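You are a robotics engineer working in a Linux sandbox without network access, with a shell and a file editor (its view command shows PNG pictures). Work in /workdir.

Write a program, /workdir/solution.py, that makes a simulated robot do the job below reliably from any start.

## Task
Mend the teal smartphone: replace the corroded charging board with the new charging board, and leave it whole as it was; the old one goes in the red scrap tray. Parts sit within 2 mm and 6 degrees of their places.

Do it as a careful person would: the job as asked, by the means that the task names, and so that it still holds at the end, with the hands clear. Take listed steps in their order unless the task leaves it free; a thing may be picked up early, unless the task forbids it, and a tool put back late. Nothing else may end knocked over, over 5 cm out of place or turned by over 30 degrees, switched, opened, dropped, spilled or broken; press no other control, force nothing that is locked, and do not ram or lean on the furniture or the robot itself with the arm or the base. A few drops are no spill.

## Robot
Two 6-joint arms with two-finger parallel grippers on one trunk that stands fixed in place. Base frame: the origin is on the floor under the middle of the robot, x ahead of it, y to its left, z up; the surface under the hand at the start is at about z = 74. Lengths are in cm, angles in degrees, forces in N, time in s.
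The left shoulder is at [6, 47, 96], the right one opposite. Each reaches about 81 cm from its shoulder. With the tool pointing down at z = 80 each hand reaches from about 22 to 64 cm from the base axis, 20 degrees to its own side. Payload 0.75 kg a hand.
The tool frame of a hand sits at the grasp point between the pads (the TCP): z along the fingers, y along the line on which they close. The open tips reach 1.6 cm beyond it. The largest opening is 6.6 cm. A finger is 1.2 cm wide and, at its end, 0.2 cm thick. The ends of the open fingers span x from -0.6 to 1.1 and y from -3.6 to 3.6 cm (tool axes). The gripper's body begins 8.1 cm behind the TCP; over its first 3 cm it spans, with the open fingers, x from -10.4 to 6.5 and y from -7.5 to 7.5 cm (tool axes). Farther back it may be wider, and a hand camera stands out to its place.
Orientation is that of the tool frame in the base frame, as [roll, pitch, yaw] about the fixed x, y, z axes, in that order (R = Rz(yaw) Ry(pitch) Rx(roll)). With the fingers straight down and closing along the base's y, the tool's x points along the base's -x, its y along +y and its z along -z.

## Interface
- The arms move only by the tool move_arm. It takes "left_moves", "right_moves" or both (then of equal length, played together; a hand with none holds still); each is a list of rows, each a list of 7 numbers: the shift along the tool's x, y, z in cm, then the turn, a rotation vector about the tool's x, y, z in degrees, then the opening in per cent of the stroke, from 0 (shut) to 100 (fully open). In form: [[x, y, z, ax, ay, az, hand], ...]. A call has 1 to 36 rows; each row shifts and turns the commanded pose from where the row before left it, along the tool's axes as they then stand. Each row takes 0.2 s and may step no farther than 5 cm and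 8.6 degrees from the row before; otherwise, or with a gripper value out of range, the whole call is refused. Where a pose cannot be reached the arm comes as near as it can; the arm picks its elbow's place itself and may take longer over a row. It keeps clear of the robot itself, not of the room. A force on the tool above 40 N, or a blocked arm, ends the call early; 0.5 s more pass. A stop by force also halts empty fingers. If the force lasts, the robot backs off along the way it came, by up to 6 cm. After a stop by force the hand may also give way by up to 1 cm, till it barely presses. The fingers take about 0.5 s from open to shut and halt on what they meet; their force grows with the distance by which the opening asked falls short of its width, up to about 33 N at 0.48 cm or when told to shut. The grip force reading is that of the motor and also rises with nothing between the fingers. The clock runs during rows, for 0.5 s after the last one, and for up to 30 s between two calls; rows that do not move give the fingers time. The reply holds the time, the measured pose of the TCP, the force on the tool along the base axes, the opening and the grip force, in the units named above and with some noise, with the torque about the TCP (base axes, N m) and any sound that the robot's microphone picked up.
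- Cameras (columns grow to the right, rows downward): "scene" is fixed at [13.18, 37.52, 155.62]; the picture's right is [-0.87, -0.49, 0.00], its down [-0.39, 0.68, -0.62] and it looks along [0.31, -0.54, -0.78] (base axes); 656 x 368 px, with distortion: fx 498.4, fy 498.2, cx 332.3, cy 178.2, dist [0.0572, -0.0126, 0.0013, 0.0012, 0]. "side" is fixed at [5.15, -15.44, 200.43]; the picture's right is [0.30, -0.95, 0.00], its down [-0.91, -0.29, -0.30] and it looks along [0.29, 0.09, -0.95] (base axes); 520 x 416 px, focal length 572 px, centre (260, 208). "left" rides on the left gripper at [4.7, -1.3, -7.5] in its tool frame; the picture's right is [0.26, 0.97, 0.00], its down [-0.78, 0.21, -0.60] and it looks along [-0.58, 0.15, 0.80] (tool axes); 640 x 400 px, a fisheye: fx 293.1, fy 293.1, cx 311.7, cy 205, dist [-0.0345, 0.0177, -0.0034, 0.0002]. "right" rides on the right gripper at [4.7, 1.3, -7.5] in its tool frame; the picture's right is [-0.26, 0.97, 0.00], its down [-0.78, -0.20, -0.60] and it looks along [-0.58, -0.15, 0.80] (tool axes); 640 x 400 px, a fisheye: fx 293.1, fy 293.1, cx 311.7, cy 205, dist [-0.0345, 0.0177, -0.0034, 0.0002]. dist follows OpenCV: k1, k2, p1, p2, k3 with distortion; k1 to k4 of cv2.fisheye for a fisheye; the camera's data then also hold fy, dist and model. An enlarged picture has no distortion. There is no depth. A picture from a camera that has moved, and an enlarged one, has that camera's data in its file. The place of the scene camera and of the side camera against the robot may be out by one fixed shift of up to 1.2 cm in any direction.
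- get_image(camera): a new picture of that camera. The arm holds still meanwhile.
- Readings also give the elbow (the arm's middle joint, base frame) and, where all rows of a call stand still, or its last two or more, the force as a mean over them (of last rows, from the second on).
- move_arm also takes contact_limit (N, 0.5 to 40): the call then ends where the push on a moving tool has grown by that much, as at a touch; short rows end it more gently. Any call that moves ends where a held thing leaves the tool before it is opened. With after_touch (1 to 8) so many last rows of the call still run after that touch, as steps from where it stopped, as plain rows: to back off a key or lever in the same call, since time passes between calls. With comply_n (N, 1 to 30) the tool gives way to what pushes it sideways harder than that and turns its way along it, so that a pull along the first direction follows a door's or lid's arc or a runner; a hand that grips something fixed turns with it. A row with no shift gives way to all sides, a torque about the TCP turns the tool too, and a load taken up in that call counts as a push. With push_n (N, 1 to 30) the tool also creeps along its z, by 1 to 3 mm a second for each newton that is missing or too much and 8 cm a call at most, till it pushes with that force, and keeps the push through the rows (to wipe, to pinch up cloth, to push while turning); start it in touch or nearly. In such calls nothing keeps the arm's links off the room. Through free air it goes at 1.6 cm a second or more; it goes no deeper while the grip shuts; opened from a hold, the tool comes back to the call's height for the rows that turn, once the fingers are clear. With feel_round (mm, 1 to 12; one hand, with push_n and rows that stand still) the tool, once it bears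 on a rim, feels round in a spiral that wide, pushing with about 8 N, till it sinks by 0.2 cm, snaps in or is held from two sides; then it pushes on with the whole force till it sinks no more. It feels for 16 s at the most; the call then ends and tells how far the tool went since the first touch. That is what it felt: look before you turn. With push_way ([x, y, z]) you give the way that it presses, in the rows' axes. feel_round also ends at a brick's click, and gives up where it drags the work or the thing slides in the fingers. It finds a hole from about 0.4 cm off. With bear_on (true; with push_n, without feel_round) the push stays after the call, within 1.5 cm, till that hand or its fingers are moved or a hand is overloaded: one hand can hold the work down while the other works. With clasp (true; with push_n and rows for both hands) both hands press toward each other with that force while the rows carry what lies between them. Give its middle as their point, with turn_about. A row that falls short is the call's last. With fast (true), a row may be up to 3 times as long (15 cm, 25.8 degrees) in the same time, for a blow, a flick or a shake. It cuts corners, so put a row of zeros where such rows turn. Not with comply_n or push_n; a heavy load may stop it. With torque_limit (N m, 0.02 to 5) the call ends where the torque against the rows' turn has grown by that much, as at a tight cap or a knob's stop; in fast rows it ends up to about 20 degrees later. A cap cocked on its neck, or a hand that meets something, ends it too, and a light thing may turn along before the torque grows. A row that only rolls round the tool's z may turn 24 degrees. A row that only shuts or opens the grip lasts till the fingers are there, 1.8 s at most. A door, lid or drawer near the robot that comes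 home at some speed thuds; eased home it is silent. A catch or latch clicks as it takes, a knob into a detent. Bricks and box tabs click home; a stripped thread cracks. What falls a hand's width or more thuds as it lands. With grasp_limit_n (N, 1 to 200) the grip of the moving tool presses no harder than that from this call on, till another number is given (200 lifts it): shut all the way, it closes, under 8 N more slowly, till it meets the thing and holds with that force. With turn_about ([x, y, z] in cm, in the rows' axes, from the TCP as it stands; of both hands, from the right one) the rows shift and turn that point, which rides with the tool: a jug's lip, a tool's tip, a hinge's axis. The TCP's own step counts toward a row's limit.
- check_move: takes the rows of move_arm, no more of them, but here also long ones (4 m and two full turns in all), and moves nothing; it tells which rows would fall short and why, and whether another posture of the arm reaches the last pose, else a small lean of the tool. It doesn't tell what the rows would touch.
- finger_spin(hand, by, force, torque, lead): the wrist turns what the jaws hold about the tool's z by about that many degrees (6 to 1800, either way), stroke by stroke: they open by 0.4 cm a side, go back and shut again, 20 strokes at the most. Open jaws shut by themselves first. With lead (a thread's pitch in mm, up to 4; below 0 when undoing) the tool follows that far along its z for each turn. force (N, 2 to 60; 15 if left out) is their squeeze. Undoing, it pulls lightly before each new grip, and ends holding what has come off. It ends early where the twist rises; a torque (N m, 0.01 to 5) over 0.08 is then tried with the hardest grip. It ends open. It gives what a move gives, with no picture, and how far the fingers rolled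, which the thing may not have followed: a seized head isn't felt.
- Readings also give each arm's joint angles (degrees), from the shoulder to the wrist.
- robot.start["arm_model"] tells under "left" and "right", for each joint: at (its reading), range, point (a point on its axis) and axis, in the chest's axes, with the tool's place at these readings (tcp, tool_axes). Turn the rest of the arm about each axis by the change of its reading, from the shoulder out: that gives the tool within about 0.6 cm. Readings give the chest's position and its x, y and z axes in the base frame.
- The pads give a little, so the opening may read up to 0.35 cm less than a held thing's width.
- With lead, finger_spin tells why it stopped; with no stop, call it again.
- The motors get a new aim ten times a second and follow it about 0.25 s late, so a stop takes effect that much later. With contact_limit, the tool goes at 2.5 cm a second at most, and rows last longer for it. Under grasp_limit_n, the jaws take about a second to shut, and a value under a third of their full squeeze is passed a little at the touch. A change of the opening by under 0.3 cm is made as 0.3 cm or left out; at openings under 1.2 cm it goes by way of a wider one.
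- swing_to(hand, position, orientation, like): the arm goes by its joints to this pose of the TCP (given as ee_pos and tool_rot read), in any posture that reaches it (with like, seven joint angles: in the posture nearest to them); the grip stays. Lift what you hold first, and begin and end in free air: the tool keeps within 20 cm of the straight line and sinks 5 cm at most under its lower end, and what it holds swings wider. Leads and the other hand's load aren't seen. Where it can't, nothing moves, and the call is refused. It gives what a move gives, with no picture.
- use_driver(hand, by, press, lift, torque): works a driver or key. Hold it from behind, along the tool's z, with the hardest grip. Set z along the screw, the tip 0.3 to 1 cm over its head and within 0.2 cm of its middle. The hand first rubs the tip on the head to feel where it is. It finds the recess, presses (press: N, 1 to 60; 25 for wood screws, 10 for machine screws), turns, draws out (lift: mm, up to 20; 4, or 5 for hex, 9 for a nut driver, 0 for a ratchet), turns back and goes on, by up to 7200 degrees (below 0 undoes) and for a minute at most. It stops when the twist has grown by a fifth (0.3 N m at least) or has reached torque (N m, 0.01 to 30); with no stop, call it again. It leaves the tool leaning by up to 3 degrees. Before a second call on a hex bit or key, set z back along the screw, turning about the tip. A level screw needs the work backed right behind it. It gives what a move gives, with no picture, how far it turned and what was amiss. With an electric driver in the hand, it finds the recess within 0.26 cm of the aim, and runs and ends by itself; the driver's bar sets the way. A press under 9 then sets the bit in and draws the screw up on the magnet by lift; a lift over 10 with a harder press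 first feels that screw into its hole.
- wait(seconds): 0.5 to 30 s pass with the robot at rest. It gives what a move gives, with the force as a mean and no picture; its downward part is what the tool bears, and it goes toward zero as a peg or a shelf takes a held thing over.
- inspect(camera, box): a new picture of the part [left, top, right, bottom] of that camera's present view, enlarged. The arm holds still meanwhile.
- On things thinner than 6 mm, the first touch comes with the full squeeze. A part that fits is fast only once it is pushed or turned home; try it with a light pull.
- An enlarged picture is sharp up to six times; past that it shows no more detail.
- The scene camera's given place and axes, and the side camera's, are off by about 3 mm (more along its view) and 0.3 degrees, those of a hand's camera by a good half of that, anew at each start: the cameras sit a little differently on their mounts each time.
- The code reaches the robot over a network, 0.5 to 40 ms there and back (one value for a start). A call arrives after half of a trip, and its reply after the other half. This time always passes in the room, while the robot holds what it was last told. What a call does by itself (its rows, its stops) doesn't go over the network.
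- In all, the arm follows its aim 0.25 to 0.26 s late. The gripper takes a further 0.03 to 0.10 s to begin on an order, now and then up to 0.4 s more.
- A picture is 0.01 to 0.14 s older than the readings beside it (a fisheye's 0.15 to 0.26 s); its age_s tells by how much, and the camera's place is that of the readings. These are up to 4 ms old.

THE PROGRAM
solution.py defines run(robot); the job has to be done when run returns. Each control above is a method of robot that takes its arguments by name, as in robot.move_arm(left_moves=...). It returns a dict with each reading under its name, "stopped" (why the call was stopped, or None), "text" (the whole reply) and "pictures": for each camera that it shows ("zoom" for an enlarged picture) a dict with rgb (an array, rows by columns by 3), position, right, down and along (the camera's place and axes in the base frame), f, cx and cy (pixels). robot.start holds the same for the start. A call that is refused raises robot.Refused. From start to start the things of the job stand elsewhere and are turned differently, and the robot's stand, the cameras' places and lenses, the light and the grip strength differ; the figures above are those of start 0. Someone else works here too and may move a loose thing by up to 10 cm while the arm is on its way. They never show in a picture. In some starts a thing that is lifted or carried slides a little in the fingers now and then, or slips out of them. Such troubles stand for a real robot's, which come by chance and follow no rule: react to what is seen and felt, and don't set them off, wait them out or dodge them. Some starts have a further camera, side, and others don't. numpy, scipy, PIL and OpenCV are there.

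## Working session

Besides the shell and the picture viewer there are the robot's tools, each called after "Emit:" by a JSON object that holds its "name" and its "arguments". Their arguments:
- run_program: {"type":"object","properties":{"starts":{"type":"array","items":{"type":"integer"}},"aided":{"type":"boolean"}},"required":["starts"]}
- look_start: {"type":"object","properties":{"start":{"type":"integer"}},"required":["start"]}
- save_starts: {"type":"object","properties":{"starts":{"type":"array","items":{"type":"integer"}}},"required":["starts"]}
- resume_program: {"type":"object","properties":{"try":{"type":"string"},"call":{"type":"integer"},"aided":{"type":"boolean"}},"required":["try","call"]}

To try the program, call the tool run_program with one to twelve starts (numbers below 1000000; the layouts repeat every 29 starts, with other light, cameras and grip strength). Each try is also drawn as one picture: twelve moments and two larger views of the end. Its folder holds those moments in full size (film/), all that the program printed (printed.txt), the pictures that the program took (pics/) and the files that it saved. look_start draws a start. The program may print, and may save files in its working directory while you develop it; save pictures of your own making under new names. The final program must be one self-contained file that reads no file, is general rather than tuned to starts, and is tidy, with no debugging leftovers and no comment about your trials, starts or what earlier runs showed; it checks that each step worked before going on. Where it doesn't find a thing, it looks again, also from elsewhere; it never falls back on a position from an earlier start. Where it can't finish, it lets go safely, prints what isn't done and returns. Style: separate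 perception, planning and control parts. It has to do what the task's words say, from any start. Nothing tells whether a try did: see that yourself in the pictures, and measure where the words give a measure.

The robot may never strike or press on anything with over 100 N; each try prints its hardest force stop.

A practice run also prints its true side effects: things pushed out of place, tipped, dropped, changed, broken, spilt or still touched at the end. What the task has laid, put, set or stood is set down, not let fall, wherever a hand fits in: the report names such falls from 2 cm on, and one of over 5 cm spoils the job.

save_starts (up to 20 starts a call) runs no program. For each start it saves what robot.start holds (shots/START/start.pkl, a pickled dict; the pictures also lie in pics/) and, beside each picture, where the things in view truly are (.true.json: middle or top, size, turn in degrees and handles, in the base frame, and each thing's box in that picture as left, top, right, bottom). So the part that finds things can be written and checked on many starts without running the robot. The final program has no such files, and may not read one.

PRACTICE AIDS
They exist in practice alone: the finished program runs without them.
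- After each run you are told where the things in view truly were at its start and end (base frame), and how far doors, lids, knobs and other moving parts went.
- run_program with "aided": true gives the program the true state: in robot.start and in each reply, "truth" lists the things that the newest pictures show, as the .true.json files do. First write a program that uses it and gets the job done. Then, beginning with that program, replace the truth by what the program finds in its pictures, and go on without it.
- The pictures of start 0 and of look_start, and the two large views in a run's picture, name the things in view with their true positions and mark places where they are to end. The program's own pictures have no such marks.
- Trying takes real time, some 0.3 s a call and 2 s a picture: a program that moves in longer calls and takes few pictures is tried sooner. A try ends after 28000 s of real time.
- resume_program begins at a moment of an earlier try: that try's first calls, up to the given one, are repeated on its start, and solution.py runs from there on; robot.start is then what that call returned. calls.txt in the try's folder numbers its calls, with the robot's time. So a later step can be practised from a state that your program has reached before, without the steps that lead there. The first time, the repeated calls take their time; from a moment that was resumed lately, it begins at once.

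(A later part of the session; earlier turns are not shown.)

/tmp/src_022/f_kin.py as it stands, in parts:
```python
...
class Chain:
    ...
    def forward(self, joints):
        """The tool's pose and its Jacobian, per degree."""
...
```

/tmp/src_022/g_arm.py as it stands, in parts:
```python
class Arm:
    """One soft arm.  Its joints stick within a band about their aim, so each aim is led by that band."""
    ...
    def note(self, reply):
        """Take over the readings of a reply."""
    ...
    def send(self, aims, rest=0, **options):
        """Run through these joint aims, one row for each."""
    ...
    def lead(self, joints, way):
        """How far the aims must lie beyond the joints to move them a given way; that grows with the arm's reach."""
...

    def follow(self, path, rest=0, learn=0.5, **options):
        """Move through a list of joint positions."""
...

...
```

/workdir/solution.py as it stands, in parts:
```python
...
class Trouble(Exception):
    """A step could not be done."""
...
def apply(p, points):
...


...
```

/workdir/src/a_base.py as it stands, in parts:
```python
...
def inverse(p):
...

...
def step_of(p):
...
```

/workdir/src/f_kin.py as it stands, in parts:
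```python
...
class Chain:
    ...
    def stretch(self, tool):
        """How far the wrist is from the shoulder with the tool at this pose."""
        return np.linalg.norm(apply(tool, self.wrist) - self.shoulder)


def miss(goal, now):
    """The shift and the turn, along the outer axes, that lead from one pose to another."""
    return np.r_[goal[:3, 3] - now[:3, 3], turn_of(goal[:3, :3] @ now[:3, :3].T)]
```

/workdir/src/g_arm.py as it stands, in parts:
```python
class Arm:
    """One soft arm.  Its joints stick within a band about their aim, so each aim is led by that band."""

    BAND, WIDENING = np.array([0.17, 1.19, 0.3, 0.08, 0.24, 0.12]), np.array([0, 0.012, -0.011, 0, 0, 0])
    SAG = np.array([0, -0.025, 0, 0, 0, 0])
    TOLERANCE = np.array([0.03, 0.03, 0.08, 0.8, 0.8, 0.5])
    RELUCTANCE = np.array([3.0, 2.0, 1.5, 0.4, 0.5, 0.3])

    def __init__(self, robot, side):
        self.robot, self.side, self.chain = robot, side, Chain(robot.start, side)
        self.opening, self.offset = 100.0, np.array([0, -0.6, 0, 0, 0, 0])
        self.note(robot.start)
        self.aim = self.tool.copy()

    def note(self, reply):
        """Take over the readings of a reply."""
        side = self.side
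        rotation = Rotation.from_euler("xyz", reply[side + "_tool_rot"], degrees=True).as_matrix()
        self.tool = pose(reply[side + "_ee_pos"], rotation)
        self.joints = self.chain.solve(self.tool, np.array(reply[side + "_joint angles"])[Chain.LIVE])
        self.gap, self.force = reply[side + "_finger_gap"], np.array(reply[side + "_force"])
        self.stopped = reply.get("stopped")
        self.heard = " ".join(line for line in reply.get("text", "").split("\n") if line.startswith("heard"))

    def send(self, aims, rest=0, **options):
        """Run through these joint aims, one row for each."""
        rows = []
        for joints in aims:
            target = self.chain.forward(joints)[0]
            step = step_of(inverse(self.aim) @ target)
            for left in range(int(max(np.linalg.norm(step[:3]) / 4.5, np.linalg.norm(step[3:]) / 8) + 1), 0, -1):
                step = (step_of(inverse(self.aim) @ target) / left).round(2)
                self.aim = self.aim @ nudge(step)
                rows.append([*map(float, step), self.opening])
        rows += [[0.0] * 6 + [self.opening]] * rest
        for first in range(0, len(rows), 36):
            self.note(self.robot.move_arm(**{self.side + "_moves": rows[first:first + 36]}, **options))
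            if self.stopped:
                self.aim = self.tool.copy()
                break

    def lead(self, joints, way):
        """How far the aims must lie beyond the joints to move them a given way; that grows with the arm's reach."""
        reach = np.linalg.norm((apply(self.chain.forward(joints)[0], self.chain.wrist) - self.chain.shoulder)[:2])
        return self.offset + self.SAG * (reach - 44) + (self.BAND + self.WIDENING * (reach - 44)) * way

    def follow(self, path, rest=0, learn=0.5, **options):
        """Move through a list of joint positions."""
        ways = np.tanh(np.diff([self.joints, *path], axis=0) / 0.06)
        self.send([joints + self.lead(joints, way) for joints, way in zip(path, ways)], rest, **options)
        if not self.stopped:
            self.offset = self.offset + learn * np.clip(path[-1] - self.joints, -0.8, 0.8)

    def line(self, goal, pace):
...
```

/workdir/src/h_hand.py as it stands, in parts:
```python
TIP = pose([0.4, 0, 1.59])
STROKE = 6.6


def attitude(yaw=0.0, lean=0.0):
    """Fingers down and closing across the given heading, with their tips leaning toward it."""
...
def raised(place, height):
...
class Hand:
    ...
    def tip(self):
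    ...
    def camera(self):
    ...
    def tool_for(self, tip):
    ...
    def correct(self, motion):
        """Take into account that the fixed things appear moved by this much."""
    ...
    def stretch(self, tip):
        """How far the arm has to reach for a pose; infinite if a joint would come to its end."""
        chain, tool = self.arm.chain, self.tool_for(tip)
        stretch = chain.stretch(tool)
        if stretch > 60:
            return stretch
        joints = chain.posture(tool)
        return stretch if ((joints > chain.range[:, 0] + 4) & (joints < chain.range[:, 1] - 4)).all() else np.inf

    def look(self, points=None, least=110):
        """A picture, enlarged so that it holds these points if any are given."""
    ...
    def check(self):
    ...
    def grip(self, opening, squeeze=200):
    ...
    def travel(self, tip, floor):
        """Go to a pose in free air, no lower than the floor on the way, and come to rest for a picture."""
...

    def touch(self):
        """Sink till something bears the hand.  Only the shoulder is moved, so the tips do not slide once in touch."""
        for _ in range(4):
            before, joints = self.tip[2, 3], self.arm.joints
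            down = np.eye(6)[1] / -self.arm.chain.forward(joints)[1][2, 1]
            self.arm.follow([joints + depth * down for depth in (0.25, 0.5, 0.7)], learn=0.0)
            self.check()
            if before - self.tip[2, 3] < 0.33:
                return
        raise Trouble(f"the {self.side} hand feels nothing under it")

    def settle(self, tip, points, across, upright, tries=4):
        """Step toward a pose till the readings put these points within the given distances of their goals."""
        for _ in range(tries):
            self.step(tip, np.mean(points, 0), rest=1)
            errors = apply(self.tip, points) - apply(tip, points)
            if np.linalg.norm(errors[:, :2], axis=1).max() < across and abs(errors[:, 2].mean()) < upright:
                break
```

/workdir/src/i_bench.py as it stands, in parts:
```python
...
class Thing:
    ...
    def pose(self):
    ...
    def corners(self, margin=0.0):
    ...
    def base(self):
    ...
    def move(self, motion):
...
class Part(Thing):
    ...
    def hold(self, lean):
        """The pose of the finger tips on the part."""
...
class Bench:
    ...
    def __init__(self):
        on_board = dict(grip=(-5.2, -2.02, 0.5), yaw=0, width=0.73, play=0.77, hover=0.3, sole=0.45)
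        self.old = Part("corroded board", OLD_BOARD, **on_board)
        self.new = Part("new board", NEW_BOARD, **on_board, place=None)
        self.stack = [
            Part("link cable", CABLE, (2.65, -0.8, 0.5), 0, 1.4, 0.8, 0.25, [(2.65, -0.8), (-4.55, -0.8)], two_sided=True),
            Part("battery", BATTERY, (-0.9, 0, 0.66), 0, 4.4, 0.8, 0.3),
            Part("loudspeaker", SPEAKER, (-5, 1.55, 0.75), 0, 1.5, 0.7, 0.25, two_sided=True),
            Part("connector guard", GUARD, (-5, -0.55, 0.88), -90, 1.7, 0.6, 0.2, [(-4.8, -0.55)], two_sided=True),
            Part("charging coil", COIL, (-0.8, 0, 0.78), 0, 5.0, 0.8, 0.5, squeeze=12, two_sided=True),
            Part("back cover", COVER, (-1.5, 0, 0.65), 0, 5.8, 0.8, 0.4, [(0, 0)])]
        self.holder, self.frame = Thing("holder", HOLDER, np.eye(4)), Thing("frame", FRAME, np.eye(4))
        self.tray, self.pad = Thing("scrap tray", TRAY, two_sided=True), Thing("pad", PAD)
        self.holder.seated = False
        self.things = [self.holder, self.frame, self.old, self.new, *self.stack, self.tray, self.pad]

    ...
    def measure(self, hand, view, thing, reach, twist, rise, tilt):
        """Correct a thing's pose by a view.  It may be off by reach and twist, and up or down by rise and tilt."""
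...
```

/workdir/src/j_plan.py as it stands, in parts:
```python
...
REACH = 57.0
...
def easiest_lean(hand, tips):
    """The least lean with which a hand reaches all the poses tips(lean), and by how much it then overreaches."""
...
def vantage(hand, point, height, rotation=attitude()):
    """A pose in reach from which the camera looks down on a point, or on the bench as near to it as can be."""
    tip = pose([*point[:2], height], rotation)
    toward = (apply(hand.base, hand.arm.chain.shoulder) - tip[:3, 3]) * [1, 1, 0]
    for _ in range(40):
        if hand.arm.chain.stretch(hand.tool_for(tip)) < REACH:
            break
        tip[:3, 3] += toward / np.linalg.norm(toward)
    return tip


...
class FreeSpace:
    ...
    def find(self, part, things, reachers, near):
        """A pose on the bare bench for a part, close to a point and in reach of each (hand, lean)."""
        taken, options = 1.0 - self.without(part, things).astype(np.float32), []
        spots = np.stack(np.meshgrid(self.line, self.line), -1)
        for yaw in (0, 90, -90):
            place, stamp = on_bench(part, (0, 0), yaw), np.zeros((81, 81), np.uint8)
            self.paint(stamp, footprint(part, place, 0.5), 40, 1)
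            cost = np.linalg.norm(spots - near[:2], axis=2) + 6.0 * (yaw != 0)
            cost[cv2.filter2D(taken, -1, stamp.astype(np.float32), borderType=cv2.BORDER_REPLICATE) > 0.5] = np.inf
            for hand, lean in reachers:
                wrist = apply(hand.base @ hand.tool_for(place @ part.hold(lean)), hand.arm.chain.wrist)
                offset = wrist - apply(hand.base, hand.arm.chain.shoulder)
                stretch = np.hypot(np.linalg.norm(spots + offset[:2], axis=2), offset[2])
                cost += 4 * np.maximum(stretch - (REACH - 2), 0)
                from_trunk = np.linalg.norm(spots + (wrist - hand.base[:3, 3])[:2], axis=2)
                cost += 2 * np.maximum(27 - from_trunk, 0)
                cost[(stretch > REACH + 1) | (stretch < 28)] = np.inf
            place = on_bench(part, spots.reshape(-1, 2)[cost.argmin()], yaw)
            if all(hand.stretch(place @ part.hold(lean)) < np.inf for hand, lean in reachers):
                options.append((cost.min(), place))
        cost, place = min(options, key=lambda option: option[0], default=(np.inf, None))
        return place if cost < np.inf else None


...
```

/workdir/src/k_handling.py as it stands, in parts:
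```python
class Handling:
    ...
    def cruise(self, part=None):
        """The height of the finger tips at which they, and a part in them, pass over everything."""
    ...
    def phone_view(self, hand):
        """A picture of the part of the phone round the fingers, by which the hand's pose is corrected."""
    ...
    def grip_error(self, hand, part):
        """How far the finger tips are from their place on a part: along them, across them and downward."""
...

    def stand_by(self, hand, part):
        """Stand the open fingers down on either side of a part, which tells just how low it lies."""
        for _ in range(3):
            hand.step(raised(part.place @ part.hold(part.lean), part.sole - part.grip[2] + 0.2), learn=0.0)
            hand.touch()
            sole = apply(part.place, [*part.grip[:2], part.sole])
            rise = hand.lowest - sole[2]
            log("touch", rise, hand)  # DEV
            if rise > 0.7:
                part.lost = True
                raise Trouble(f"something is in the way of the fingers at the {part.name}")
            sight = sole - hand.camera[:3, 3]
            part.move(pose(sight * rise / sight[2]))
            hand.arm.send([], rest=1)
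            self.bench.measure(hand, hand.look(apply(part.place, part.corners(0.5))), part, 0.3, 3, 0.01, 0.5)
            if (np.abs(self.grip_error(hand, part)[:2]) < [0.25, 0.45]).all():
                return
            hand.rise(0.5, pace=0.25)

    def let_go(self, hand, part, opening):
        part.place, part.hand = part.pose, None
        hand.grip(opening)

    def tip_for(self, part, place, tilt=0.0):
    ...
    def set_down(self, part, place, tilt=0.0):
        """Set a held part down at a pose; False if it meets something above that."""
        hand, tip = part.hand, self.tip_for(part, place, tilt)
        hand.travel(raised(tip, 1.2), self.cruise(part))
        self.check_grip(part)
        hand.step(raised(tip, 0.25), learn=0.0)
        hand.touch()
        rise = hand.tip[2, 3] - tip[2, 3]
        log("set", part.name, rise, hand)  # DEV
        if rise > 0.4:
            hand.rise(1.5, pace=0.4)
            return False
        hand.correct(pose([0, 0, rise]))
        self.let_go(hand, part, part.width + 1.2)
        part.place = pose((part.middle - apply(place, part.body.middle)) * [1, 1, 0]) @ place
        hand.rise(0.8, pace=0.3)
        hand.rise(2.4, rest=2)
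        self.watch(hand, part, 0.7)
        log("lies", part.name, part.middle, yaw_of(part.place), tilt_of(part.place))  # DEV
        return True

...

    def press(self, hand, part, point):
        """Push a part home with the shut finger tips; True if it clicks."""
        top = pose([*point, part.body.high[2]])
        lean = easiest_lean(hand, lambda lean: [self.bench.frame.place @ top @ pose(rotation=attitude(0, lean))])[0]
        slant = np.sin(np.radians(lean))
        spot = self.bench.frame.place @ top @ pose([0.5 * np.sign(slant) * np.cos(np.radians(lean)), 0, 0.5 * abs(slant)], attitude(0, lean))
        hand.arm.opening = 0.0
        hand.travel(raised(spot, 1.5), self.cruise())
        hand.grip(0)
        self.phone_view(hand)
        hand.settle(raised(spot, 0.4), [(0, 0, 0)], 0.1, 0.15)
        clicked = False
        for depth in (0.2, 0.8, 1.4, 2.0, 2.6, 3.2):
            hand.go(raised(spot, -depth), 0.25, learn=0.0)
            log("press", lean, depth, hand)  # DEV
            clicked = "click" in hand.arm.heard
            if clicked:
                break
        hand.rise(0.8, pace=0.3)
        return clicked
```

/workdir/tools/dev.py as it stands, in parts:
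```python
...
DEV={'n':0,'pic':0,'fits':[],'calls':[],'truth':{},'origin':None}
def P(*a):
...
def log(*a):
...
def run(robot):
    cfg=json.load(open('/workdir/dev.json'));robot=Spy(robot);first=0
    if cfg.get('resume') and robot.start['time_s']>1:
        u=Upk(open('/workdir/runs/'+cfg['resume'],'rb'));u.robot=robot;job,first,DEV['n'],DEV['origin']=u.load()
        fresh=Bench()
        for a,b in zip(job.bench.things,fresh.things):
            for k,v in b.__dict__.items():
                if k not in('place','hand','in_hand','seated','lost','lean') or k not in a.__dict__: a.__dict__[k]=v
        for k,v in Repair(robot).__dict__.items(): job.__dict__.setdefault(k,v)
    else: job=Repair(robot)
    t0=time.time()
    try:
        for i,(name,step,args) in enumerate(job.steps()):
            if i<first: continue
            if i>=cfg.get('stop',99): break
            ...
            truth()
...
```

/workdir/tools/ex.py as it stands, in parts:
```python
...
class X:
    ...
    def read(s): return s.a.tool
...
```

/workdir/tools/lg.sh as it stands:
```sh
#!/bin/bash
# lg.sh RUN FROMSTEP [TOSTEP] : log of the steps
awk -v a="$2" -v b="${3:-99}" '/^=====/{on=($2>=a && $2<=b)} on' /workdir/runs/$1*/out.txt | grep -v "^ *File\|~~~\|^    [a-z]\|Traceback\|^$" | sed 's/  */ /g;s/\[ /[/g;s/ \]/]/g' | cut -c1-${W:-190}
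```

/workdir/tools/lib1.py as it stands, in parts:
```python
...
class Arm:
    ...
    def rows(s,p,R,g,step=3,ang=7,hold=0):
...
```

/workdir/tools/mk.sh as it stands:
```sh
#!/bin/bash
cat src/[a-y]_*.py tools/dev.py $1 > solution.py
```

```bash
cd /workdir; head -c 900 runs/025_start1/out.txt; echo; grep wrist runs/025_start1/out.txt | cut -c1-150
```

```text
-40 0 0 [(36, 'the arm would meet the other a')] 36 wrist [ 27.6 -23.1  96. ] 36.0
-40 0 20 [(36, 'the arm would meet the other a')] 36 wrist [ 20.8 -23.1  94.8] 31.1
-40 0 -20 [(36, 'joint 2 at its end (1 is at th')] 0 wrist [ 6.8  0.  94.8] 6.8
-40 90 0 [(36, 'the arm would meet the other a')] 36 wrist [ 27.6 -23.1  96. ] 36.0
-40 90 20 [(36, 'the arm would meet the other a')] 36 wrist [ 27.6 -30.   94.8] 40.7
-40 90 -20 [(36, 'the arm would meet the other a')] 36 wrist [ 27.6 -16.3  94.8] 32.0
-40 -90 0 [(36, 'the arm would meet the other a')] 36 wrist [ 27.6 -23.2  96. ] 36.0
-40 -90 20 [(36, 'joint 2 at its end (1 is at th')] 0 wrist [ 0.   6.8 94.8] 6.8
-40 -90 -20 [(36, 'the arm would meet the other a')] 36 wrist [ 27.6 -30.   94.8] 40.7
-20 0 0 [(36, 'joint 2 at its end (1 is at th')] 0 wrist [ 0.  0. 96.] 0.0
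-20 0 20 [(36, 'joint 2 at its end (1 is at th')] 0 wrist [-6.8  0.  9
-40 0 0 [(36, 'the arm would meet the other a')] 36 wrist [ 27.6 -23.1  96. ] 36.0
-40 0 20 [(36, 'the arm would meet the other a')] 36 wrist [ 20.8 -23.1  94.8] 31.1
-40 0 -20 [(36, 'joint 2 at its end (1 is at th')] 0 wrist [ 6.8  0.  94.8] 6.8
-40 90 0 [(36, 'the arm would meet the other a')] 36 wrist [ 27.6 -23.1  96. ] 36.0
-40 90 20 [(36, 'the arm would meet the other a')] 36 wrist [ 27.6 -30.   94.8] 40.7
-40 90 -20 [(36, 'the arm would meet the other a')] 36 wrist [ 27.6 -16.3  94.8] 32.0
-40 -90 0 [(36, 'the arm would meet the other a')] 36 wrist [ 27.6 -23.2  96. ] 36.0
-40 -90 20 [(36, 'joint 2 at its end (1 is at th')] 0 wrist [ 0.   6.8 94.8] 6.8
-40 -90 -20 [(36, 'the arm would meet the other a')] 36 wrist [ 27.6 -30.   94.8] 40.7
-20 0 0 [(36, 'joint 2 at its end (1 is at th')] 0 wrist [ 0.  0. 96.] 0.0
-20 0 20 [(36, 'joint 2 at its end (1 is at th')] 0 wrist [-6.8  0.  94.8] 6.8
-20 0 -20 [(36, 'joint 2 at its end (1 is at th')] 0 wrist [ 6.8  0.  94.8] 6.8
-20 90 0 [(36, 'joint 2 at its end (1 is at th')] 0 wrist [-0.  0. 96.] 0.0
-20 90 20 [(36, 'joint 2 at its end (1 is at th')] 0 wrist [-0.  -6.8 94.8] 6.8
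-20 90 -20 [(26, "the arm would meet the robot's")] 26 wrist [24.4 -2.1 94.8] 24.5
-20 -90 0 [(36, 'joint 2 at its end (1 is at th')] 0 wrist [ 0. -0. 96.] 0.0
-20 -90 20 [(26, "the arm would meet the robot's")] 26 wrist [24.4 -2.1 94.8] 24.5
-20 -90 -20 [(36, 'joint 2 at its end (1 is at th')] 0 wrist [ 0.  -6.8 94.8] 6.8
0 0 0 [(22, "the arm would meet the robot's")] 22 wrist [22.  0. 96.] 22.0
0 0 20 [(25, "the arm would meet the robot's")] 25 wrist [18.2  0.  94.8] 18.2
0 0 -20 [(18, "the arm would meet the robot's")] 18 wrist [24.8  0.  94.8] 24.8
0 90 0 [(23, "the arm would meet the robot's")] 23 wrist [23.  0. 96.] 23.0
0 90 20 [(36, 'joint 2 at its end (1 is at th')] 0 wrist [-0.  -6.8 94.8] 6.8
0 90 -20 [(24, "the arm would meet the robot's")] 24 wrist [24.   6.8 94.8] 25.0
0 -90 0 [(23, "the arm would meet the robot's")] 23 wrist [23. -0. 96.] 23.0
0 -90 20 [(24, "the arm would meet the robot's")] 24 wrist [24.   6.8 94.8] 25.0
0 -90 -20 [(36, 'joint 2 at its end (1 is at th')] 0 wrist [ 0.  -6.8 94.8] 6.8
20 0 0 [(24, "the arm would meet the robot's")] 24 wrist [22.6  8.2 96. ] 24.0
20 0 20 [(27, "the arm would meet the robot's")] 27 wrist [18.6  9.2 94.8] 20.7
20 0 -20 [(19, "the arm would meet the robot's")] 19 wrist [24.7  6.5 94.8] 25.5
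20 90 0 [(24, "the arm would meet the robot's")] 24 wrist [22.6  8.2 96. ] 24.0
20 90 20 [(26, "the arm would meet the robot's")] 26 wrist [24.4  2.1 94.8] 24.5
20 90 -20 [(26, "the arm would meet the robot's")] 26 wrist [24.4 15.7 94.8] 29.1
20 -90 0 [(24, "the arm would meet the robot's")] 24 wrist [22.6  8.2 96. ] 24.0
20 -90 20 [(26, "the arm would meet the robot's")] 26 wrist [24.4 15.7 94.8] 29.0
20 -90 -20 [(26, "the arm would meet the robot's")] 26 wrist [24.4  2.1 94.8] 24.5
40 0 0 [(29, "the arm would meet the robot's")] 29 wrist [22.2 18.6 96. ] 29.0
40 0 20 [(34, "the arm would meet the robot's")] 34 wrist [19.2 21.9 94.8] 29.1
40 0 -20 [(23, "the arm would meet the robot's")] 23 wrist [24.5 14.8 94.8] 28.6
40 90 0 [(30, "the arm would meet the robot's")] 30 wrist [23.  19.3 96. ] 30.0
40 90 20 [(32, "the arm would meet the robot's")] 32 wrist [24.5 13.8 94.8] 28.1
40 90 -20 [(32, "the arm would meet the robot's")] 32 wrist [24.5 27.4 94.8] 36.8
40 -90 0 [(30, "the arm would meet the robot's")] 30 wrist [23.  19.3 96. ] 30.0
40 -90 20 [(32, "the arm would meet the robot's")] 32 wrist [24.5 27.4 94.8] 36.8
40 -90 -20 [(32, "the arm would meet the robot's")] 32 wrist [24.5 13.7 94.8] 28.1
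60 0 0 [(36, "the arm would meet the robot's")] 36 wrist [18.  31.2 96. ] 36.0
60 0 20 [(36, "the arm would meet the robot's")] 36 wrist [11.2 31.2 94.8] 33.1
60 0 -20 [(36, "the arm would meet the robot's")] 36 wrist [24.8 31.2 94.8] 39.9
60 90 0 [(36, "the arm would meet the robot's")] 36 wrist [18.  31.2 96. ] 36.0
60 90 20 [(36, "the arm would meet the robot's")] 36 wrist [18.  24.4 94.8] 30.3
60 90 -20 [(36, "the arm would meet the robot's")] 36 wrist [18.  38.  94.8] 42.1
60 -90 0 [(36, "the arm would meet the robot's")] 36 wrist [18.  31.2 96. ] 36.0
60 -90 20 [(36, "the arm would meet the robot's")] 36 wrist [18.  38.  94.8] 42.0
60 -90 -20 [(36, "the arm would meet the robot's")] 36 wrist [18.  24.3 94.8] 30.3
```

```bash
cd /workdir; cp -r src /tmp/src_025; python3 - <<'E'
import re
def sub(f,a,b,n=1):
    s=open('src/'+f).read(); assert s.count(a)>=1,(f,a); open('src/'+f,'w').write(s.replace(a,b) if n==0 else s.replace(a,b,n))
sub('g_arm.py','''        self.opening, self.offset = 100.0, np.array([0, -0.6, 0, 0, 0, 0])
''','''        self.opening, self.offset, self.snaps = 100.0, np.zeros(6), 0
''')
sub('g_arm.py','''    SAG = np.array([0, -0.025, 0, 0, 0, 0])
''','''    SAG, SAGGING = np.array([0, -0.6, 0, 0, 0, 0]), np.array([0, -0.025, 0, 0, 0, 0])
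''')
sub('g_arm.py','''        self.heard = " ".join(line for line in reply.get("text", "").split("\\n") if line.startswith("heard"))
''','''        self.snaps += any(line.startswith("heard") and ("snap" in line or "click" in line)
                          for line in reply.get("text", "").split("\\n"))
''')
sub('g_arm.py','''            self.note(self.robot.move_arm(**{self.side + "_moves": rows[first:first + 36]}, **options))
            if self.stopped:
                self.aim = self.tool.copy()
                break
''','''            reply = self.robot.move_arm(**{self.side + "_moves": rows[first:first + 36]}, **options)
            self.note(reply)
            if self.stopped:
                self.aim = self.tool.copy()
                return
            if "out of reach" in reply["text"]:
                self.stopped = "the pose is out of its reach"
                self.aim = self.chain.forward(self.joints + self.lead(self.joints, np.sign(aims[-1] - self.joints)))[0]
                return
''')
sub('g_arm.py','''        return self.offset + self.SAG * (reach - 44) + (self.BAND''','''        return self.offset + self.SAG + self.SAGGING * (reach - 44) + (self.BAND''')
sub('g_arm.py','''            self.offset = self.offset + learn * np.clip(path[-1] - self.joints, -0.8, 0.8)
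''','''            self.offset = np.clip(self.offset + learn * np.clip(path[-1] - self.joints, -0.8, 0.8), -1.5, 1.5)
''')
sub('h_hand.py','''        """How far the arm has to reach for a pose; infinite if a joint would come to its end."""
        chain, tool = self.arm.chain, self.tool_for(tip)
        stretch = chain.stretch(tool)
        if stretch > 60:
            return stretch
''','''        """How far the arm has to reach for a pose; infinite if it would meet the trunk or a joint's end."""
        chain, tool = self.arm.chain, self.tool_for(tip)
        stretch = chain.stretch(tool)
        if stretch > 60 or chain.room(tool) < 0:
            return stretch if stretch > 60 else np.inf
''')
sub('f_kin.py','''        return np.linalg.norm(apply(tool, self.wrist) - self.shoulder)
''','''        return np.linalg.norm(apply(tool, self.wrist) - self.shoulder)

    def room(self, tool):
        """How much nearer to the trunk the gripper may still come from this pose."""
        return apply(tool, self.wrist / 2)[0] - 24.0 - 2.0 * abs(tool[0, 1])
''')
s=open('src/h_hand.py').read()
a=s.index('    def touch(self):');b=s.index('    def settle(')
s=s[:a]+'''    def touch(self):
        """Sink till something bears the hand.  Only the shoulder is moved, so the tips do not slide once in touch."""
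        for _ in range(5):
            joints = self.arm.joints
            self.arm.follow([joints + angle * SINK for angle in (0.33, 0.66, 1.0)], learn=0.0)
            self.check()
            if (self.arm.joints - joints) @ SINK < 0.4:
                return
        raise Trouble(f"the {self.side} hand feels nothing under it")

    def ease(self):
        """Take the weight off what the hand rests on, so that the fingers can slide on it."""
        self.arm.send([self.arm.joints + self.arm.lead(self.arm.joints, -0.7 * SINK)], rest=1)
        self.check()

    def bear(self, force):
        """Push ever harder on what the hand rests on, till it snaps or the force is reached."""
        arm, snaps = self.arm, self.arm.snaps
        start = arm.joints + arm.lead(arm.joints, SINK)
        for angle in np.arange(1.5, 6.0, 0.6):
            arm.send([start + angle * BEAR], rest=2)
            log("bear", angle, self)  # DEV
            if arm.stopped or arm.snaps > snaps or arm.force[2] > force:
                break

'''+s[b:]
s=s.replace('''STROKE = 6.6
''','''STROKE = 6.6
SINK, BEAR = np.array([0, 1, 0, 0, 0, 0]), np.array([0, 1, 0.35, 0, 0, 0])
''')
open('src/h_hand.py','w').write(s)

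# planning
sub('j_plan.py','''    toward = (apply(hand.base, hand.arm.chain.shoulder) - tip[:3, 3]) * [1, 1, 0]
    for _ in range(40):
        if hand.arm.chain.stretch(hand.tool_for(tip)) < REACH:
            break
        tip[:3, 3] += toward / np.linalg.norm(toward)
    return tip
''','''    chain = hand.arm.chain
    for _ in range(40):
        tip[:3, 3] += hand.base[:3, 0] * max(0.0, 0.5 - chain.room(hand.tool_for(tip)))
        if chain.stretch(hand.tool_for(tip)) < REACH:
            break
        toward = (apply(hand.base, chain.shoulder) - tip[:3, 3]) * [1, 1, 0]
        tip[:3, 3] += toward / np.linalg.norm(toward)
    return tip
''')
sub('j_plan.py','''                wrist = apply(hand.base @ hand.tool_for(place @ part.hold(lean)), hand.arm.chain.wrist)
                offset = wrist - apply(hand.base, hand.arm.chain.shoulder)
                stretch = np.hypot(np.linalg.norm(spots + offset[:2], axis=2), offset[2])
                cost += 4 * np.maximum(stretch - (REACH - 2), 0)
                from_trunk = np.linalg.norm(spots + (wrist - hand.base[:3, 3])[:2], axis=2)
                cost += 2 * np.maximum(27 - from_trunk, 0)
                cost[(stretch > REACH + 1) | (stretch < 28)] = np.inf
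''','''                chain, tool = hand.arm.chain, hand.tool_for(place @ part.hold(lean))
                offset = hand.base[:3, :3] @ (apply(tool, chain.wrist) - chain.shoulder)
                stretch = np.hypot(np.linalg.norm(spots + offset[:2], axis=2), offset[2])
                room = chain.room(tool) + spots @ hand.base[:2, 0]
                cost += 4 * np.maximum(stretch - (REACH - 2), 0) + np.maximum(2 - room, 0)
                cost[(stretch > REACH + 1) | (stretch < 28) | (room < 0.2)] = np.inf
''')
# handling
s=open('src/k_handling.py').read()
a=s.index('    def stand_by(');b=s.index('    def let_go(')
s=s[:a]+'''    def stand_by(self, hand, part):
        """Stand the open fingers down on either side of a part, which tells just how low it lies."""
        for attempt in range(4):
            if attempt:
                hand.rise(0.4, pace=0.2)
            hand.settle(raised(part.place @ part.hold(part.lean), part.sole - part.grip[2] + 0.3), [(0, 0, 0)], 0.15, 0.2, 2)
            hand.touch()
            sole = apply(part.place, [*part.grip[:2], part.sole])
            rise = hand.lowest - sole[2]
            log("touch", rise, hand)  # DEV
            if rise > 0.7:
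                break
            hand.ease()
            sight = sole - hand.camera[:3, 3]
            part.move(pose(sight * rise / sight[2]))
            self.bench.measure(hand, hand.look(apply(part.place, part.corners(0.5))), part, 0.3, 3, 0.01, 0.5)
            log("eased", hand.lowest - sole[2] - rise, self.grip_error(hand, part), hand)  # DEV
            if (np.abs(self.grip_error(hand, part)[:2]) < np.array([0.25, 0.45]) + 0.05 * attempt).all():
                return
        part.lost = True
        raise Trouble(f"the fingers do not come down beside the {part.name}")

'''+s[b:]
a=s.index('    def press(')
s=s[:a]+'''    def press(self, hand, part, point):
        """Push a part home with the shut finger tips; True if it snaps."""
        top = self.bench.frame.place @ pose(point)
        lean = easiest_lean(hand, lambda lean: [top @ pose(rotation=attitude(0, lean))])[0]
        slant = np.sin(np.radians(lean))
        spot = top @ pose([0.3 * np.sign(slant), 0, 0.5 * abs(slant)], attitude(0, lean))
        hand.arm.opening, snaps = 0.0, hand.arm.snaps
        hand.travel(raised(spot, 1.5), self.cruise())
        hand.grip(0)
        self.phone_view(hand)
        hand.settle(raised(spot, 0.5), [(0, 0, 0)], 0.1, 0.15)
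        hand.touch()
        log("press", lean, hand.tip[:3, 3] - spot[:3, 3], hand)  # DEV
        if hand.arm.snaps == snaps:
            hand.bear(32)
        log("pressed", hand.tip[:3, 3] - spot[:3, 3])  # DEV
        hand.rise(0.8, pace=0.3)
        return hand.arm.snaps > snaps
'''
s=s.replace('''        hand.correct(pose([0, 0, rise]))
''','''        hand.correct(pose([0, 0, rise]))
        hand.ease()
''')
open('src/k_handling.py','w').write(s)
sub('i_bench.py','[(2.65, -0.8), (-4.55, -0.8)]','[(-1, -0.8, 0.38)]')
sub('i_bench.py','[(-4.8, -0.55)]','[(-5, -0.55, 1.2)]')
sub('i_bench.py','[(0, 0)])]','[(0, 0, 1.38)])]')
E
sed -i 's/for k,v in Repair(robot).__dict__.items(): job.__dict__.setdefault(k,v)/for k,v in Repair(robot).__dict__.items(): job.__dict__.setdefault(k,v)\n        for h in job.hands:\n            if not hasattr(h.arm,"snaps"): h.arm.snaps=0;h.arm.offset=h.arm.offset+[0,0.6,0,0,0,0]/' tools/dev.py
tools/mk.sh; echo '{"resume":"023_start1/s9.pkl"}' > dev.json; python3 -c "import ast;ast.parse(open('solution.py').read())"; cat /tmp/t3.py
```

```text
exec(open('/workdir/solution.py').read())
os.chdir('/tmp');open('out.txt','w')
class R: pass
import sys
for s in map(int,sys.argv[1:]) if sys.argv[1:] else range(29):
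    r=R();r.start=pickle.load(open(f'/workdir/shots/{s}/start.pkl','rb'));r.start['pictures'].pop('side')
    job=Repair(r);bench=job.bench
    holder,views=find_holder(r)
    right,left=(Hand(r,side,holder) for side in('right','left'))
    middle=pose(rotation=attitude())
    job.hands=[left,right] if left.stretch(middle)<right.stretch(middle)-2 else [right,left];h,o2=job.hands
    for v in views: job.space.add(v)
    sc=[]
    for thing,lifts in((bench.tray,[0.0]),(bench.new,[-0.6])):
        score,thing.place=max((bench.identify(None,view,thing,lifts,np.zeros(2),26) for view in views),key=lambda e:e[0],default=(0,None));sc.append(round(score,2))
    if sc[1]<0.5: bench.new.place=pose([-0.8,12.5,-0.6])
    if sc[0]<0.45: bench.tray.place=pose([4.7,14,0],yaw=90)
    bench.pad.place=bench.new.place.copy()
    job.hands.sort(key=lambda hand: hand.distance(np.zeros(3)) + 0.15 * hand.distance(bench.new.middle));h=job.hands[0]
    try: job.reserve_spots();e=''
    except Trouble as t: e=str(t)
    o=[f"{p.name[-5:]} {apply(pl,p.body.middle)[:2].round(0).astype(int)}{yaw_of(pl):.0f}" for p,pl in job.space.spots.items()]
    th,pl,tl=tray_plan(bench.tray,bench.old,job.hands)
    print(s,holder[:2,3].round(0),h.side[0],sc,'leans',[lean_for(h,p,[p.place])[0] for p in bench.stack],'new',np.round(lean_for(h,bench.new,[bench.new.place]),1),'tray',th.side[0],tl,round(th.stretch(pl@bench.old.hold(tl)),1),round(yaw_of(pl)),e,' '.join(o).replace('  ',' '))
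```

Emit:
{"name": "resume_program", "arguments": {"try": "023_start1", "call": 209, "aided": true}}

```text
start 1: the program ran to its end; ended at 435 s after 186 calls; force stops 0; side effects: none; picture: runs/026_start1/film.png
truly, at the start (base frame, cm): new charging board middle [38.0, 18.0, 75.3], turned -90.0 degrees; smartphone frame middle [43.8, 5.5, 76.0], turned -90.0 degrees; teal back cover middle [43.8, 5.5, 76.3], turned -90.0 degrees; scrap top [48.5, 19.5, 74.4], turned -90.0 degrees; red scrap tray middle [48.5, 19.5, 75.1], turned -90.0 degrees; display module middle [40.5, -21.2, 75.3], turned -90.0 degrees; smartphone leaflet middle [71.0, 5.8, 87.3], turned -89.0 degrees; earpiece capsule middle [40.5, -27.3, 75.3], turned -90.0 degrees; round loudspeaker middle [51.0, -21.2, 75.4], turned -90.0 degrees
truly, at the end (base frame, cm): new charging board middle [38.8, 5.5, 75.9], turned -90.0 degrees; white battery middle [42.9, 5.5, 76.0], turned -90.0 degrees; square loudspeaker middle [38.8, 7.0, 76.2], turned -91.0 degrees; charging coil middle [19.5, 22.7, 74.3], turned -89.0 degrees; smartphone frame middle [43.8, 5.5, 76.0], turned -90.0 degrees; amber link cable middle [42.9, 4.7, 75.9], turned -90.0 degrees; connector guard middle [38.8, 4.9, 76.4], turned -90.0 degrees; teal back cover middle [29.3, 5.6, 74.5], turned 0.0 degrees; corroded charging board middle [48.2, 19.5, 74.6], turned -90.0 degrees; scrap top [48.5, 19.5, 74.4], turned -90.0 degrees; red scrap tray middle [48.5, 19.5, 75.1], turned -90.0 degrees; display module middle [40.5, -21.2, 75.3], turned -90.0 degrees
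FAILED Trouble('the right arm stopped: the pose is out of its reach')
```

```bash
cd /workdir; W=180 tools/lg.sh 026_start1 9 | grep -v "fit#.*HOLDER"
```

```text
===== 9 fit the link cable call 209 real 0 cpu 1
212 resembles link cable 0.93
217 resembles link cable 0.89
217 pick link cable 0.71 [0.01 -0.18 -0.93] | l tip [-11.73 -9.14 -0.18] F [-1. 2. 3.] gap 2.8 off [-0.1 0.4]
220 resembles link cable 0.88
220 pick link cable 0.71 [-0.01 0.06 -0.8] | l tip [-11.69 -8.89 -0.32] F [6. -12. -8.] gap 2.8 off [-2.2 -0.1]
222 touch 0.05 | l tip [-11.7 -8.91 -1.27] F [-2. 3. 11.] gap 2.8 off [1. -0.1]
224 eased 0.02 [-0.03 0.08 0.18] | l tip [-11.72 -8.89 -1.25] F [10. -23. -7.] gap 2.8 off [-1.9 -0.3]
225 grip 10 [-0.04 0.08 0.17] | l tip [-11.71 -8.88 -1.24] F [10. -22. -2.] gap 1.28 off [-1.8 -0.3]
226 lift 0.45 [0. 0.04 0.38]
227 lift 1.0 [0.08 -0.13 1.14]
231 seat link cable [0.01 -0.16 1.57] 0.22 [0.01 -0. 0.17 0.16 -0.03 0.85]
234 seat link cable [0.12 -0.11 0.71] 0.17 [0.02 -0. 0.17 0.17 -0.03 0.84]
237 seat link cable [-0.05 0.04 0.27] 0.08 [0.02 0. 0.17 0.17 -0.03 0.79]
239 seat link cable [0.01 0.03 0.28] 0.03 [0.02 0. 0.17 0.19 -0.04 0.8]
243 check link cable True [0.09 -0.03 0.] 0.1 0.0
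 T new -5,0,0.5 y0 t0 z0.3 | battery -12.6,10.4,-1.2 y0 t0 z-1.4 | spk -15.1,16.9,-1 y0 t0 z-1.4 | coil -18.2,10.8,-1.1 y0 t0 z-1.4 | frame 0,0,0.6 y0 t0 z0.0 | cable -0.9,-0.8,0.7
252 !! ['heard: snap'] None
252 press 0 [-0.05 0.07 0.07] | l tip [-1.01 -0.73 0.45] F [-6. 8. 12.] gap 0.0 off [1.2 0.9]
252 pressed [-0.05 0.07 0.07]
255 check link cable True [-0.04 -0. 0.] 0.04 0.0
 T cable -0.9,-0.8,0.5 y0 t0 z0.3
===== 10 fit the battery call 255 real 80 cpu 4
258 resembles battery 0.8
262 resembles battery 0.72
262 pick battery 0.65 [-0.02 0.05 -0.65] | l tip [-12.55 10.43 -0.52] F [-2. 4. 0.] gap 5.79 off [-0.2 -0.1]
266 touch 0.06 | l tip [-12.59 10.43 -1.36] F [-9. 10. 18.] gap 5.79 off [1.6 0.]
268 eased 0.01 [-0.01 0.05 0.24] | l tip [-12.62 10.41 -1.34] F [1. -1. -7.] gap 5.79 off [-1.3 0.1]
269 grip 0 [0. -0.03 0.24] | l tip [-12.63 10.32 -1.34] F [4. -3. -0.] gap 4.29 off [-1.3 0.]
270 lift 0.45 [-0.06 0.08 0.36]
271 lift 1.0 [-0.07 0.08 0.93]
274 seat battery [0.04 -0.11 1.3] 0.15 [0.01 0.01 0.22 0.08 0.2 -0.17]
277 seat battery [-0.23 0.19 0.48] 0.3 [0.01 0. 0.22 0.1 0.27 -0.16]
283 seat battery [0.02 -0.09 0.36] 0.1 [0.02 0.01 0.22 0.17 0.27 -0.16]
286 seat battery [-0.06 0.07 0.24] 0.1 [0. 0.01 0.22 0.2 0.4 -0.09]
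292 seat battery [0.21 -0.11 0.35] 0.24 [0.02 0.01 0.22 0.25 0.29 -0.15]
298 seat battery [-0.07 0.05 0.35] 0.09 [-0. 0. 0.22 0.26 0.5 -0.08]
302 seat battery [-0.01 -0.03 0.36] 0.03 [0.02 0. 0.22 0.28 0.37 -0.11]
306 check battery True [-0.03 -0.03 0.05] 0.05 0.06
 T battery -0.9,0,0.6 y0 t0 z0.4 | coil -24.3,17.2,-1.1 y1 t0 z-1.4
===== 11 fit the loudspeaker call 306 real 178 cpu 8
309 resembles loudspeaker 0.79
312 resembles loudspeaker 0.8
312 pick loudspeaker 0.8 [0.03 0.15 -0.74] | l tip [-15.23 17.06 -0.36] F [-2. 2. 6.] gap 2.88 off [0.7 0.]
316 resembles loudspeaker 0.78
316 pick loudspeaker 0.8 [0.08 -0.04 -0.83] | l tip [-15.27 16.85 -0.27] F [-5. 7. 3.] gap 2.88 off [0.3 -0.2]
320 touch -0.03 | l tip [-15.29 16.93 -1.43] F [-5. 4. 23.] gap 2.86 off [1.9 -0.]
322 eased 0.01 [0.15 0.01 0.29] | l tip [-15.29 16.92 -1.41] F [7. -8. -6.] gap 2.9 off [-0.9 -0.]
323 grip 0 [0.17 -0.07 0.29] | l tip [-15.31 16.84 -1.42] F [5. -6. -3.] gap 1.38 off [-0.8 -0.1]
324 lift 0.45 [0.11 -0.1 0.35]
325 lift 1.0 [0.05 -0.05 1.03]
328 seat loudspeaker [-0.21 0.15 1.39] 0.28 [0.11 -0. 0.29 0.01 0.03 -0.53]
330 seat loudspeaker [0.09 -0.1 0.58] 0.14 [0.12 -0. 0.29 0.01 0.04 -0.63]
336 seat loudspeaker [-0.02 0. 0.27] 0.02 [0.12 -0. 0.29 0.01 0.05 -0.6]
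340 check loudspeaker True [-0.01 -0.05 0.] 0.06 0.0
 T spk -5,1.5,0.8 y-1 t0 z0.4
===== 12 fit the connector guard call 340 real 241 cpu 10
343 resembles connector guard 0.53
346 resembles connector guard 0.52
346 pick connector guard 0.73 [0. -0.01 -0.79] | l tip [-11.48 15.37 -0.53] F [3. -3. 7.] gap 3.06 off [0.8 0.5]
349 touch 0.02 | l tip [-11.61 15.43 -1.38] F [-2. 3. 16.] gap 3.04 off [1.8 0.3]
351 eased -0.01 [0.01 -0.15 0.09] | l tip [-11.61 15.37 -1.39] F [7. -6. -6.] gap 3.06 off [-1. 0.1]
352 grip 0 [-0.11 -0.16 0.08] | l tip [-11.62 15.25 -1.38] F [8. -7. -0.] gap 1.58 off [-1. 0.1]
353 lift 0.45 [0.03 -0.05 0.36]
354 lift 1.0 [0.01 -0.13 1.08]
357 seat connector guard [-0.46 -0.17 0.59] 0.49 [-0.07 -0. 0.08 -0. -0.02 0.24]
360 seat connector guard [0.04 -0.14 0.71] 0.15 [-0.07 -0.01 0.08 -0. -0.02 0.13]
362 seat connector guard [0.04 0.02 0.3] 0.05 [-0.07 -0. 0.08 0. -0.03 0.03]
366 fit#103 FRAME r0.1 0.61/751 [-0. 0. 0.] [0. -0. -0.] 0.1s
366 check connector guard True [-0.04 -0.03 0.] 0.05 0.0
 T guard -5,-0.5,1.1 y0 t0 z0.9
372 press 0 [-0.11 0.16 -0.01] | l tip [-5.1 -0.41 1.19] F [-11. 11. 9.] gap 0.0 off [1.3 0.3]
373 !! ['heard: snap'] None
373 bear 1.5 | l tip [-5.09 -0.4 1.15] F [-10. 12. 15.] gap 0.0 off [1.9 0.8]
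373 pressed [-0.1 0.17 -0.05]
376 check connector guard True [-0.04 -0.01 -0.] 0.04 0.0
 T guard -5,-0.6,1 y0 t0 z0.8
===== 13 fit the charging coil call 376 real 319 cpu 13
379 resembles charging coil -0.06
379 TROUBLE the charging coil is not where it was
382 search charging coil 0.55 [-23.58 17.53 -1.93] yaw 17.6
384 search charging coil 0.55 [-23.58 17.53 -1.93] yaw 17.6
386 search charging coil 0.55 [-23.58 17.53 -1.93] yaw 17.6
388 search charging coil 0.75 [-23.57 17.3 -1.87] yaw 0.8
393 TROUBLE the right arm stopped: the pose is out of its reach
395 TROUBLE the right arm stopped: the pose is out of its reach
FAILED ng(part, hand, [self.bench.frame.place])
<run_path>.Trouble: the right arm stopped: the pose is out of its reach
```

```bash
cd /workdir; cat > /tmp/e2.py <<'E'
def run(robot):
  import re
  for y,z in((20,74.2),(5,74.2),(20,80)):
    arm=Arm(robot,'left')
    for yaw in(0,30,60,90,-30,-60,-90,150):
        o=[]
        for lean in(-45,-30,-15,0,15,30):
            X=np.arange(30,12.1,-0.5)
            P_=[pose([x,y,z],attitude(yaw,lean))@inverse(TIP) for x in X]
            rows=[];a=arm.aim
            for p in P_:
                rows.append([*map(float,step_of(inverse(a)@p)),100.0]);a=p
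            try: t=robot.check_move(left_moves=rows)['text']
            except robot.Refused as e: t='REF '+str(e)
            m=re.findall(r'row (\d+): ([^;)]*)',t)
            if not m: o.append('<12');continue
            k=int(m[0][0])-1
            o.append('%.1f/%.1f%s'%(X[k],apply(P_[k],arm.chain.wrist/2)[0],'' if 'robot' in m[0][1] else '('+m[0][1][:7]+')'))
        P(y,z,yaw,*o)
E
tools/mk.sh /tmp/e2.py
```

```text
(no output)
```

Emit:
{"name": "run_program", "arguments": {"starts": [1]}}

```text
start 1: the program ran to its end; ended at 1 s after 144 calls; force stops 0; side effects: none; picture: runs/027_start1/film.png
truly, at the start (base frame, cm): new charging board middle [38.0, 18.0, 75.3], turned -90.0 degrees; smartphone frame middle [43.8, 5.5, 76.0], turned -90.0 degrees; teal back cover middle [43.8, 5.5, 76.3], turned -90.0 degrees; scrap top [48.5, 19.5, 74.4], turned -90.0 degrees; red scrap tray middle [48.5, 19.5, 75.1], turned -90.0 degrees; display module middle [40.5, -21.2, 75.3], turned -90.0 degrees; smartphone leaflet middle [71.0, 5.8, 87.3], turned -89.0 degrees; earpiece capsule middle [40.5, -27.3, 75.3], turned -90.0 degrees; round loudspeaker middle [51.0, -21.2, 75.4], turned -90.0 degrees
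truly, at the end (base frame, cm): new charging board middle [38.0, 18.0, 75.3], turned -90.0 degrees; smartphone frame middle [43.8, 5.5, 76.0], turned -90.0 degrees; teal back cover middle [43.8, 5.5, 76.3], turned -90.0 degrees; scrap top [48.5, 19.5, 74.4], turned -90.0 degrees; red scrap tray middle [48.5, 19.5, 75.1], turned -90.0 degrees; display module middle [40.5, -21.2, 75.3], turned -90.0 degrees; smartphone leaflet middle [71.0, 5.8, 87.3], turned -89.0 degrees; earpiece capsule middle [40.5, -27.3, 75.3], turned -90.0 degrees; round loudspeaker middle [51.0, -21.2, 75.4], turned -90.0 degrees
```

```bash
cd /workdir; cat runs/027_start1/out.txt; python3 - <<'E'
import sys;sys.path.insert(0,'tools')
import cv2,numpy as np
a=cv2.imread('runs/026_start1/film.png');print(a.shape)
cv2.imwrite('view/a.png',a[int(a.shape[0]*0.55):])
E
```

```text
20 74.2 0 15.5/24.0 16.5/22.6 17.5/20.9 22.5/22.9 25.5/22.9 27.0/21.6
20 74.2 30 18.0/25.3 19.0/24.3 20.5/23.4 22.0/22.4 23.5/21.2 26.5/21.8
20 74.2 60 20.5/24.7 21.5/24.6 22.5/24.2 23.5/23.7 25.0/23.7 26.5/23.8
20 74.2 90 24.5/24.5 24.5/24.5 24.5/24.5 24.5/24.5 24.5/24.5 24.5/24.5
20 74.2 -30 18.0/25.3 19.0/24.3 20.5/23.4 22.0/22.4 25.0/22.7 26.5/21.8
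20 74.2 -60 20.5/24.7 21.5/24.6 22.5/24.2 23.5/23.7 25.0/23.7 30.0/27.3(the arm)
20 74.2 -90 24.5/24.5 24.5/24.5 24.5/24.5 24.5/24.5 24.5/24.5 24.5/24.5
20 74.2 150 30.0/22.7(joint 4) 30.0/24.7(the arm) 30.0/27.1(joint 6) 30.0/29.6(joint 6) 30.0/32.3(joint 6) 30.0/34.7(joint 6)
5 74.2 0 15.5/24.0 16.5/22.6 17.5/20.9 22.0/22.4 25.0/22.4 27.0/21.6
5 74.2 30 18.0/25.3 19.0/24.3 20.5/23.4 22.0/22.4 23.5/21.2 26.0/21.3
5 74.2 60 20.5/24.7 21.5/24.6 22.5/24.2 23.5/23.7 25.0/23.7 26.5/23.8
5 74.2 90 24.5/24.5 24.5/24.5 24.5/24.5 24.0/24.0 24.5/24.5 24.5/24.5
5 74.2 -30 30.0/37.3(joint 2) 19.0/24.3 20.5/23.4 22.0/22.4 25.0/22.7 26.5/21.8
5 74.2 -60 30.0/34.2(joint 2) 30.0/33.1(joint 2) 22.0/23.7 23.5/23.7 25.0/23.7 26.5/23.8
5 74.2 -90 30.0/30.0(joint 2) 24.5/24.5 24.5/24.5 24.0/24.0 24.5/24.5 24.5/24.5
5 74.2 150 30.0/22.7(the arm) 30.0/24.7(joint 6) 30.0/27.1(joint 6) 30.0/29.6(joint 6) 30.0/32.3(joint 6) 30.0/34.7(joint 6)
20 80 0 17.0/25.5 17.5/23.6 17.5/20.9 18.0/18.4 19.0/16.4 20.0/14.6
20 80 30 19.0/26.3 19.0/24.3 19.5/22.4 20.0/20.4 21.0/18.7 22.5/17.8
20 80 60 20.5/24.7 20.5/23.6 21.0/22.7 21.5/21.7 22.0/20.7 23.0/20.3
20 80 90 23.0/23.0 22.5/22.5 22.0/22.0 21.5/21.5 22.0/22.0 22.0/22.0
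20 80 -30 19.0/26.3 19.0/24.3 19.5/22.4 20.0/20.4 21.0/18.7 22.5/17.8
20 80 -60 20.5/24.7 20.5/23.6 21.0/22.7 21.5/21.7 22.0/20.7 23.5/20.8
20 80 -90 23.0/23.0 22.5/22.5 22.0/22.0 21.5/21.5 22.0/22.0 22.5/22.5
20 80 150 30.0/22.7(joint 4) 30.0/24.7(joint 6) 30.0/27.1(joint 6) 30.0/29.6(joint 6) 30.0/32.3(joint 6) 30.0/34.7(joint 6)
(1000, 1280, 3)
```

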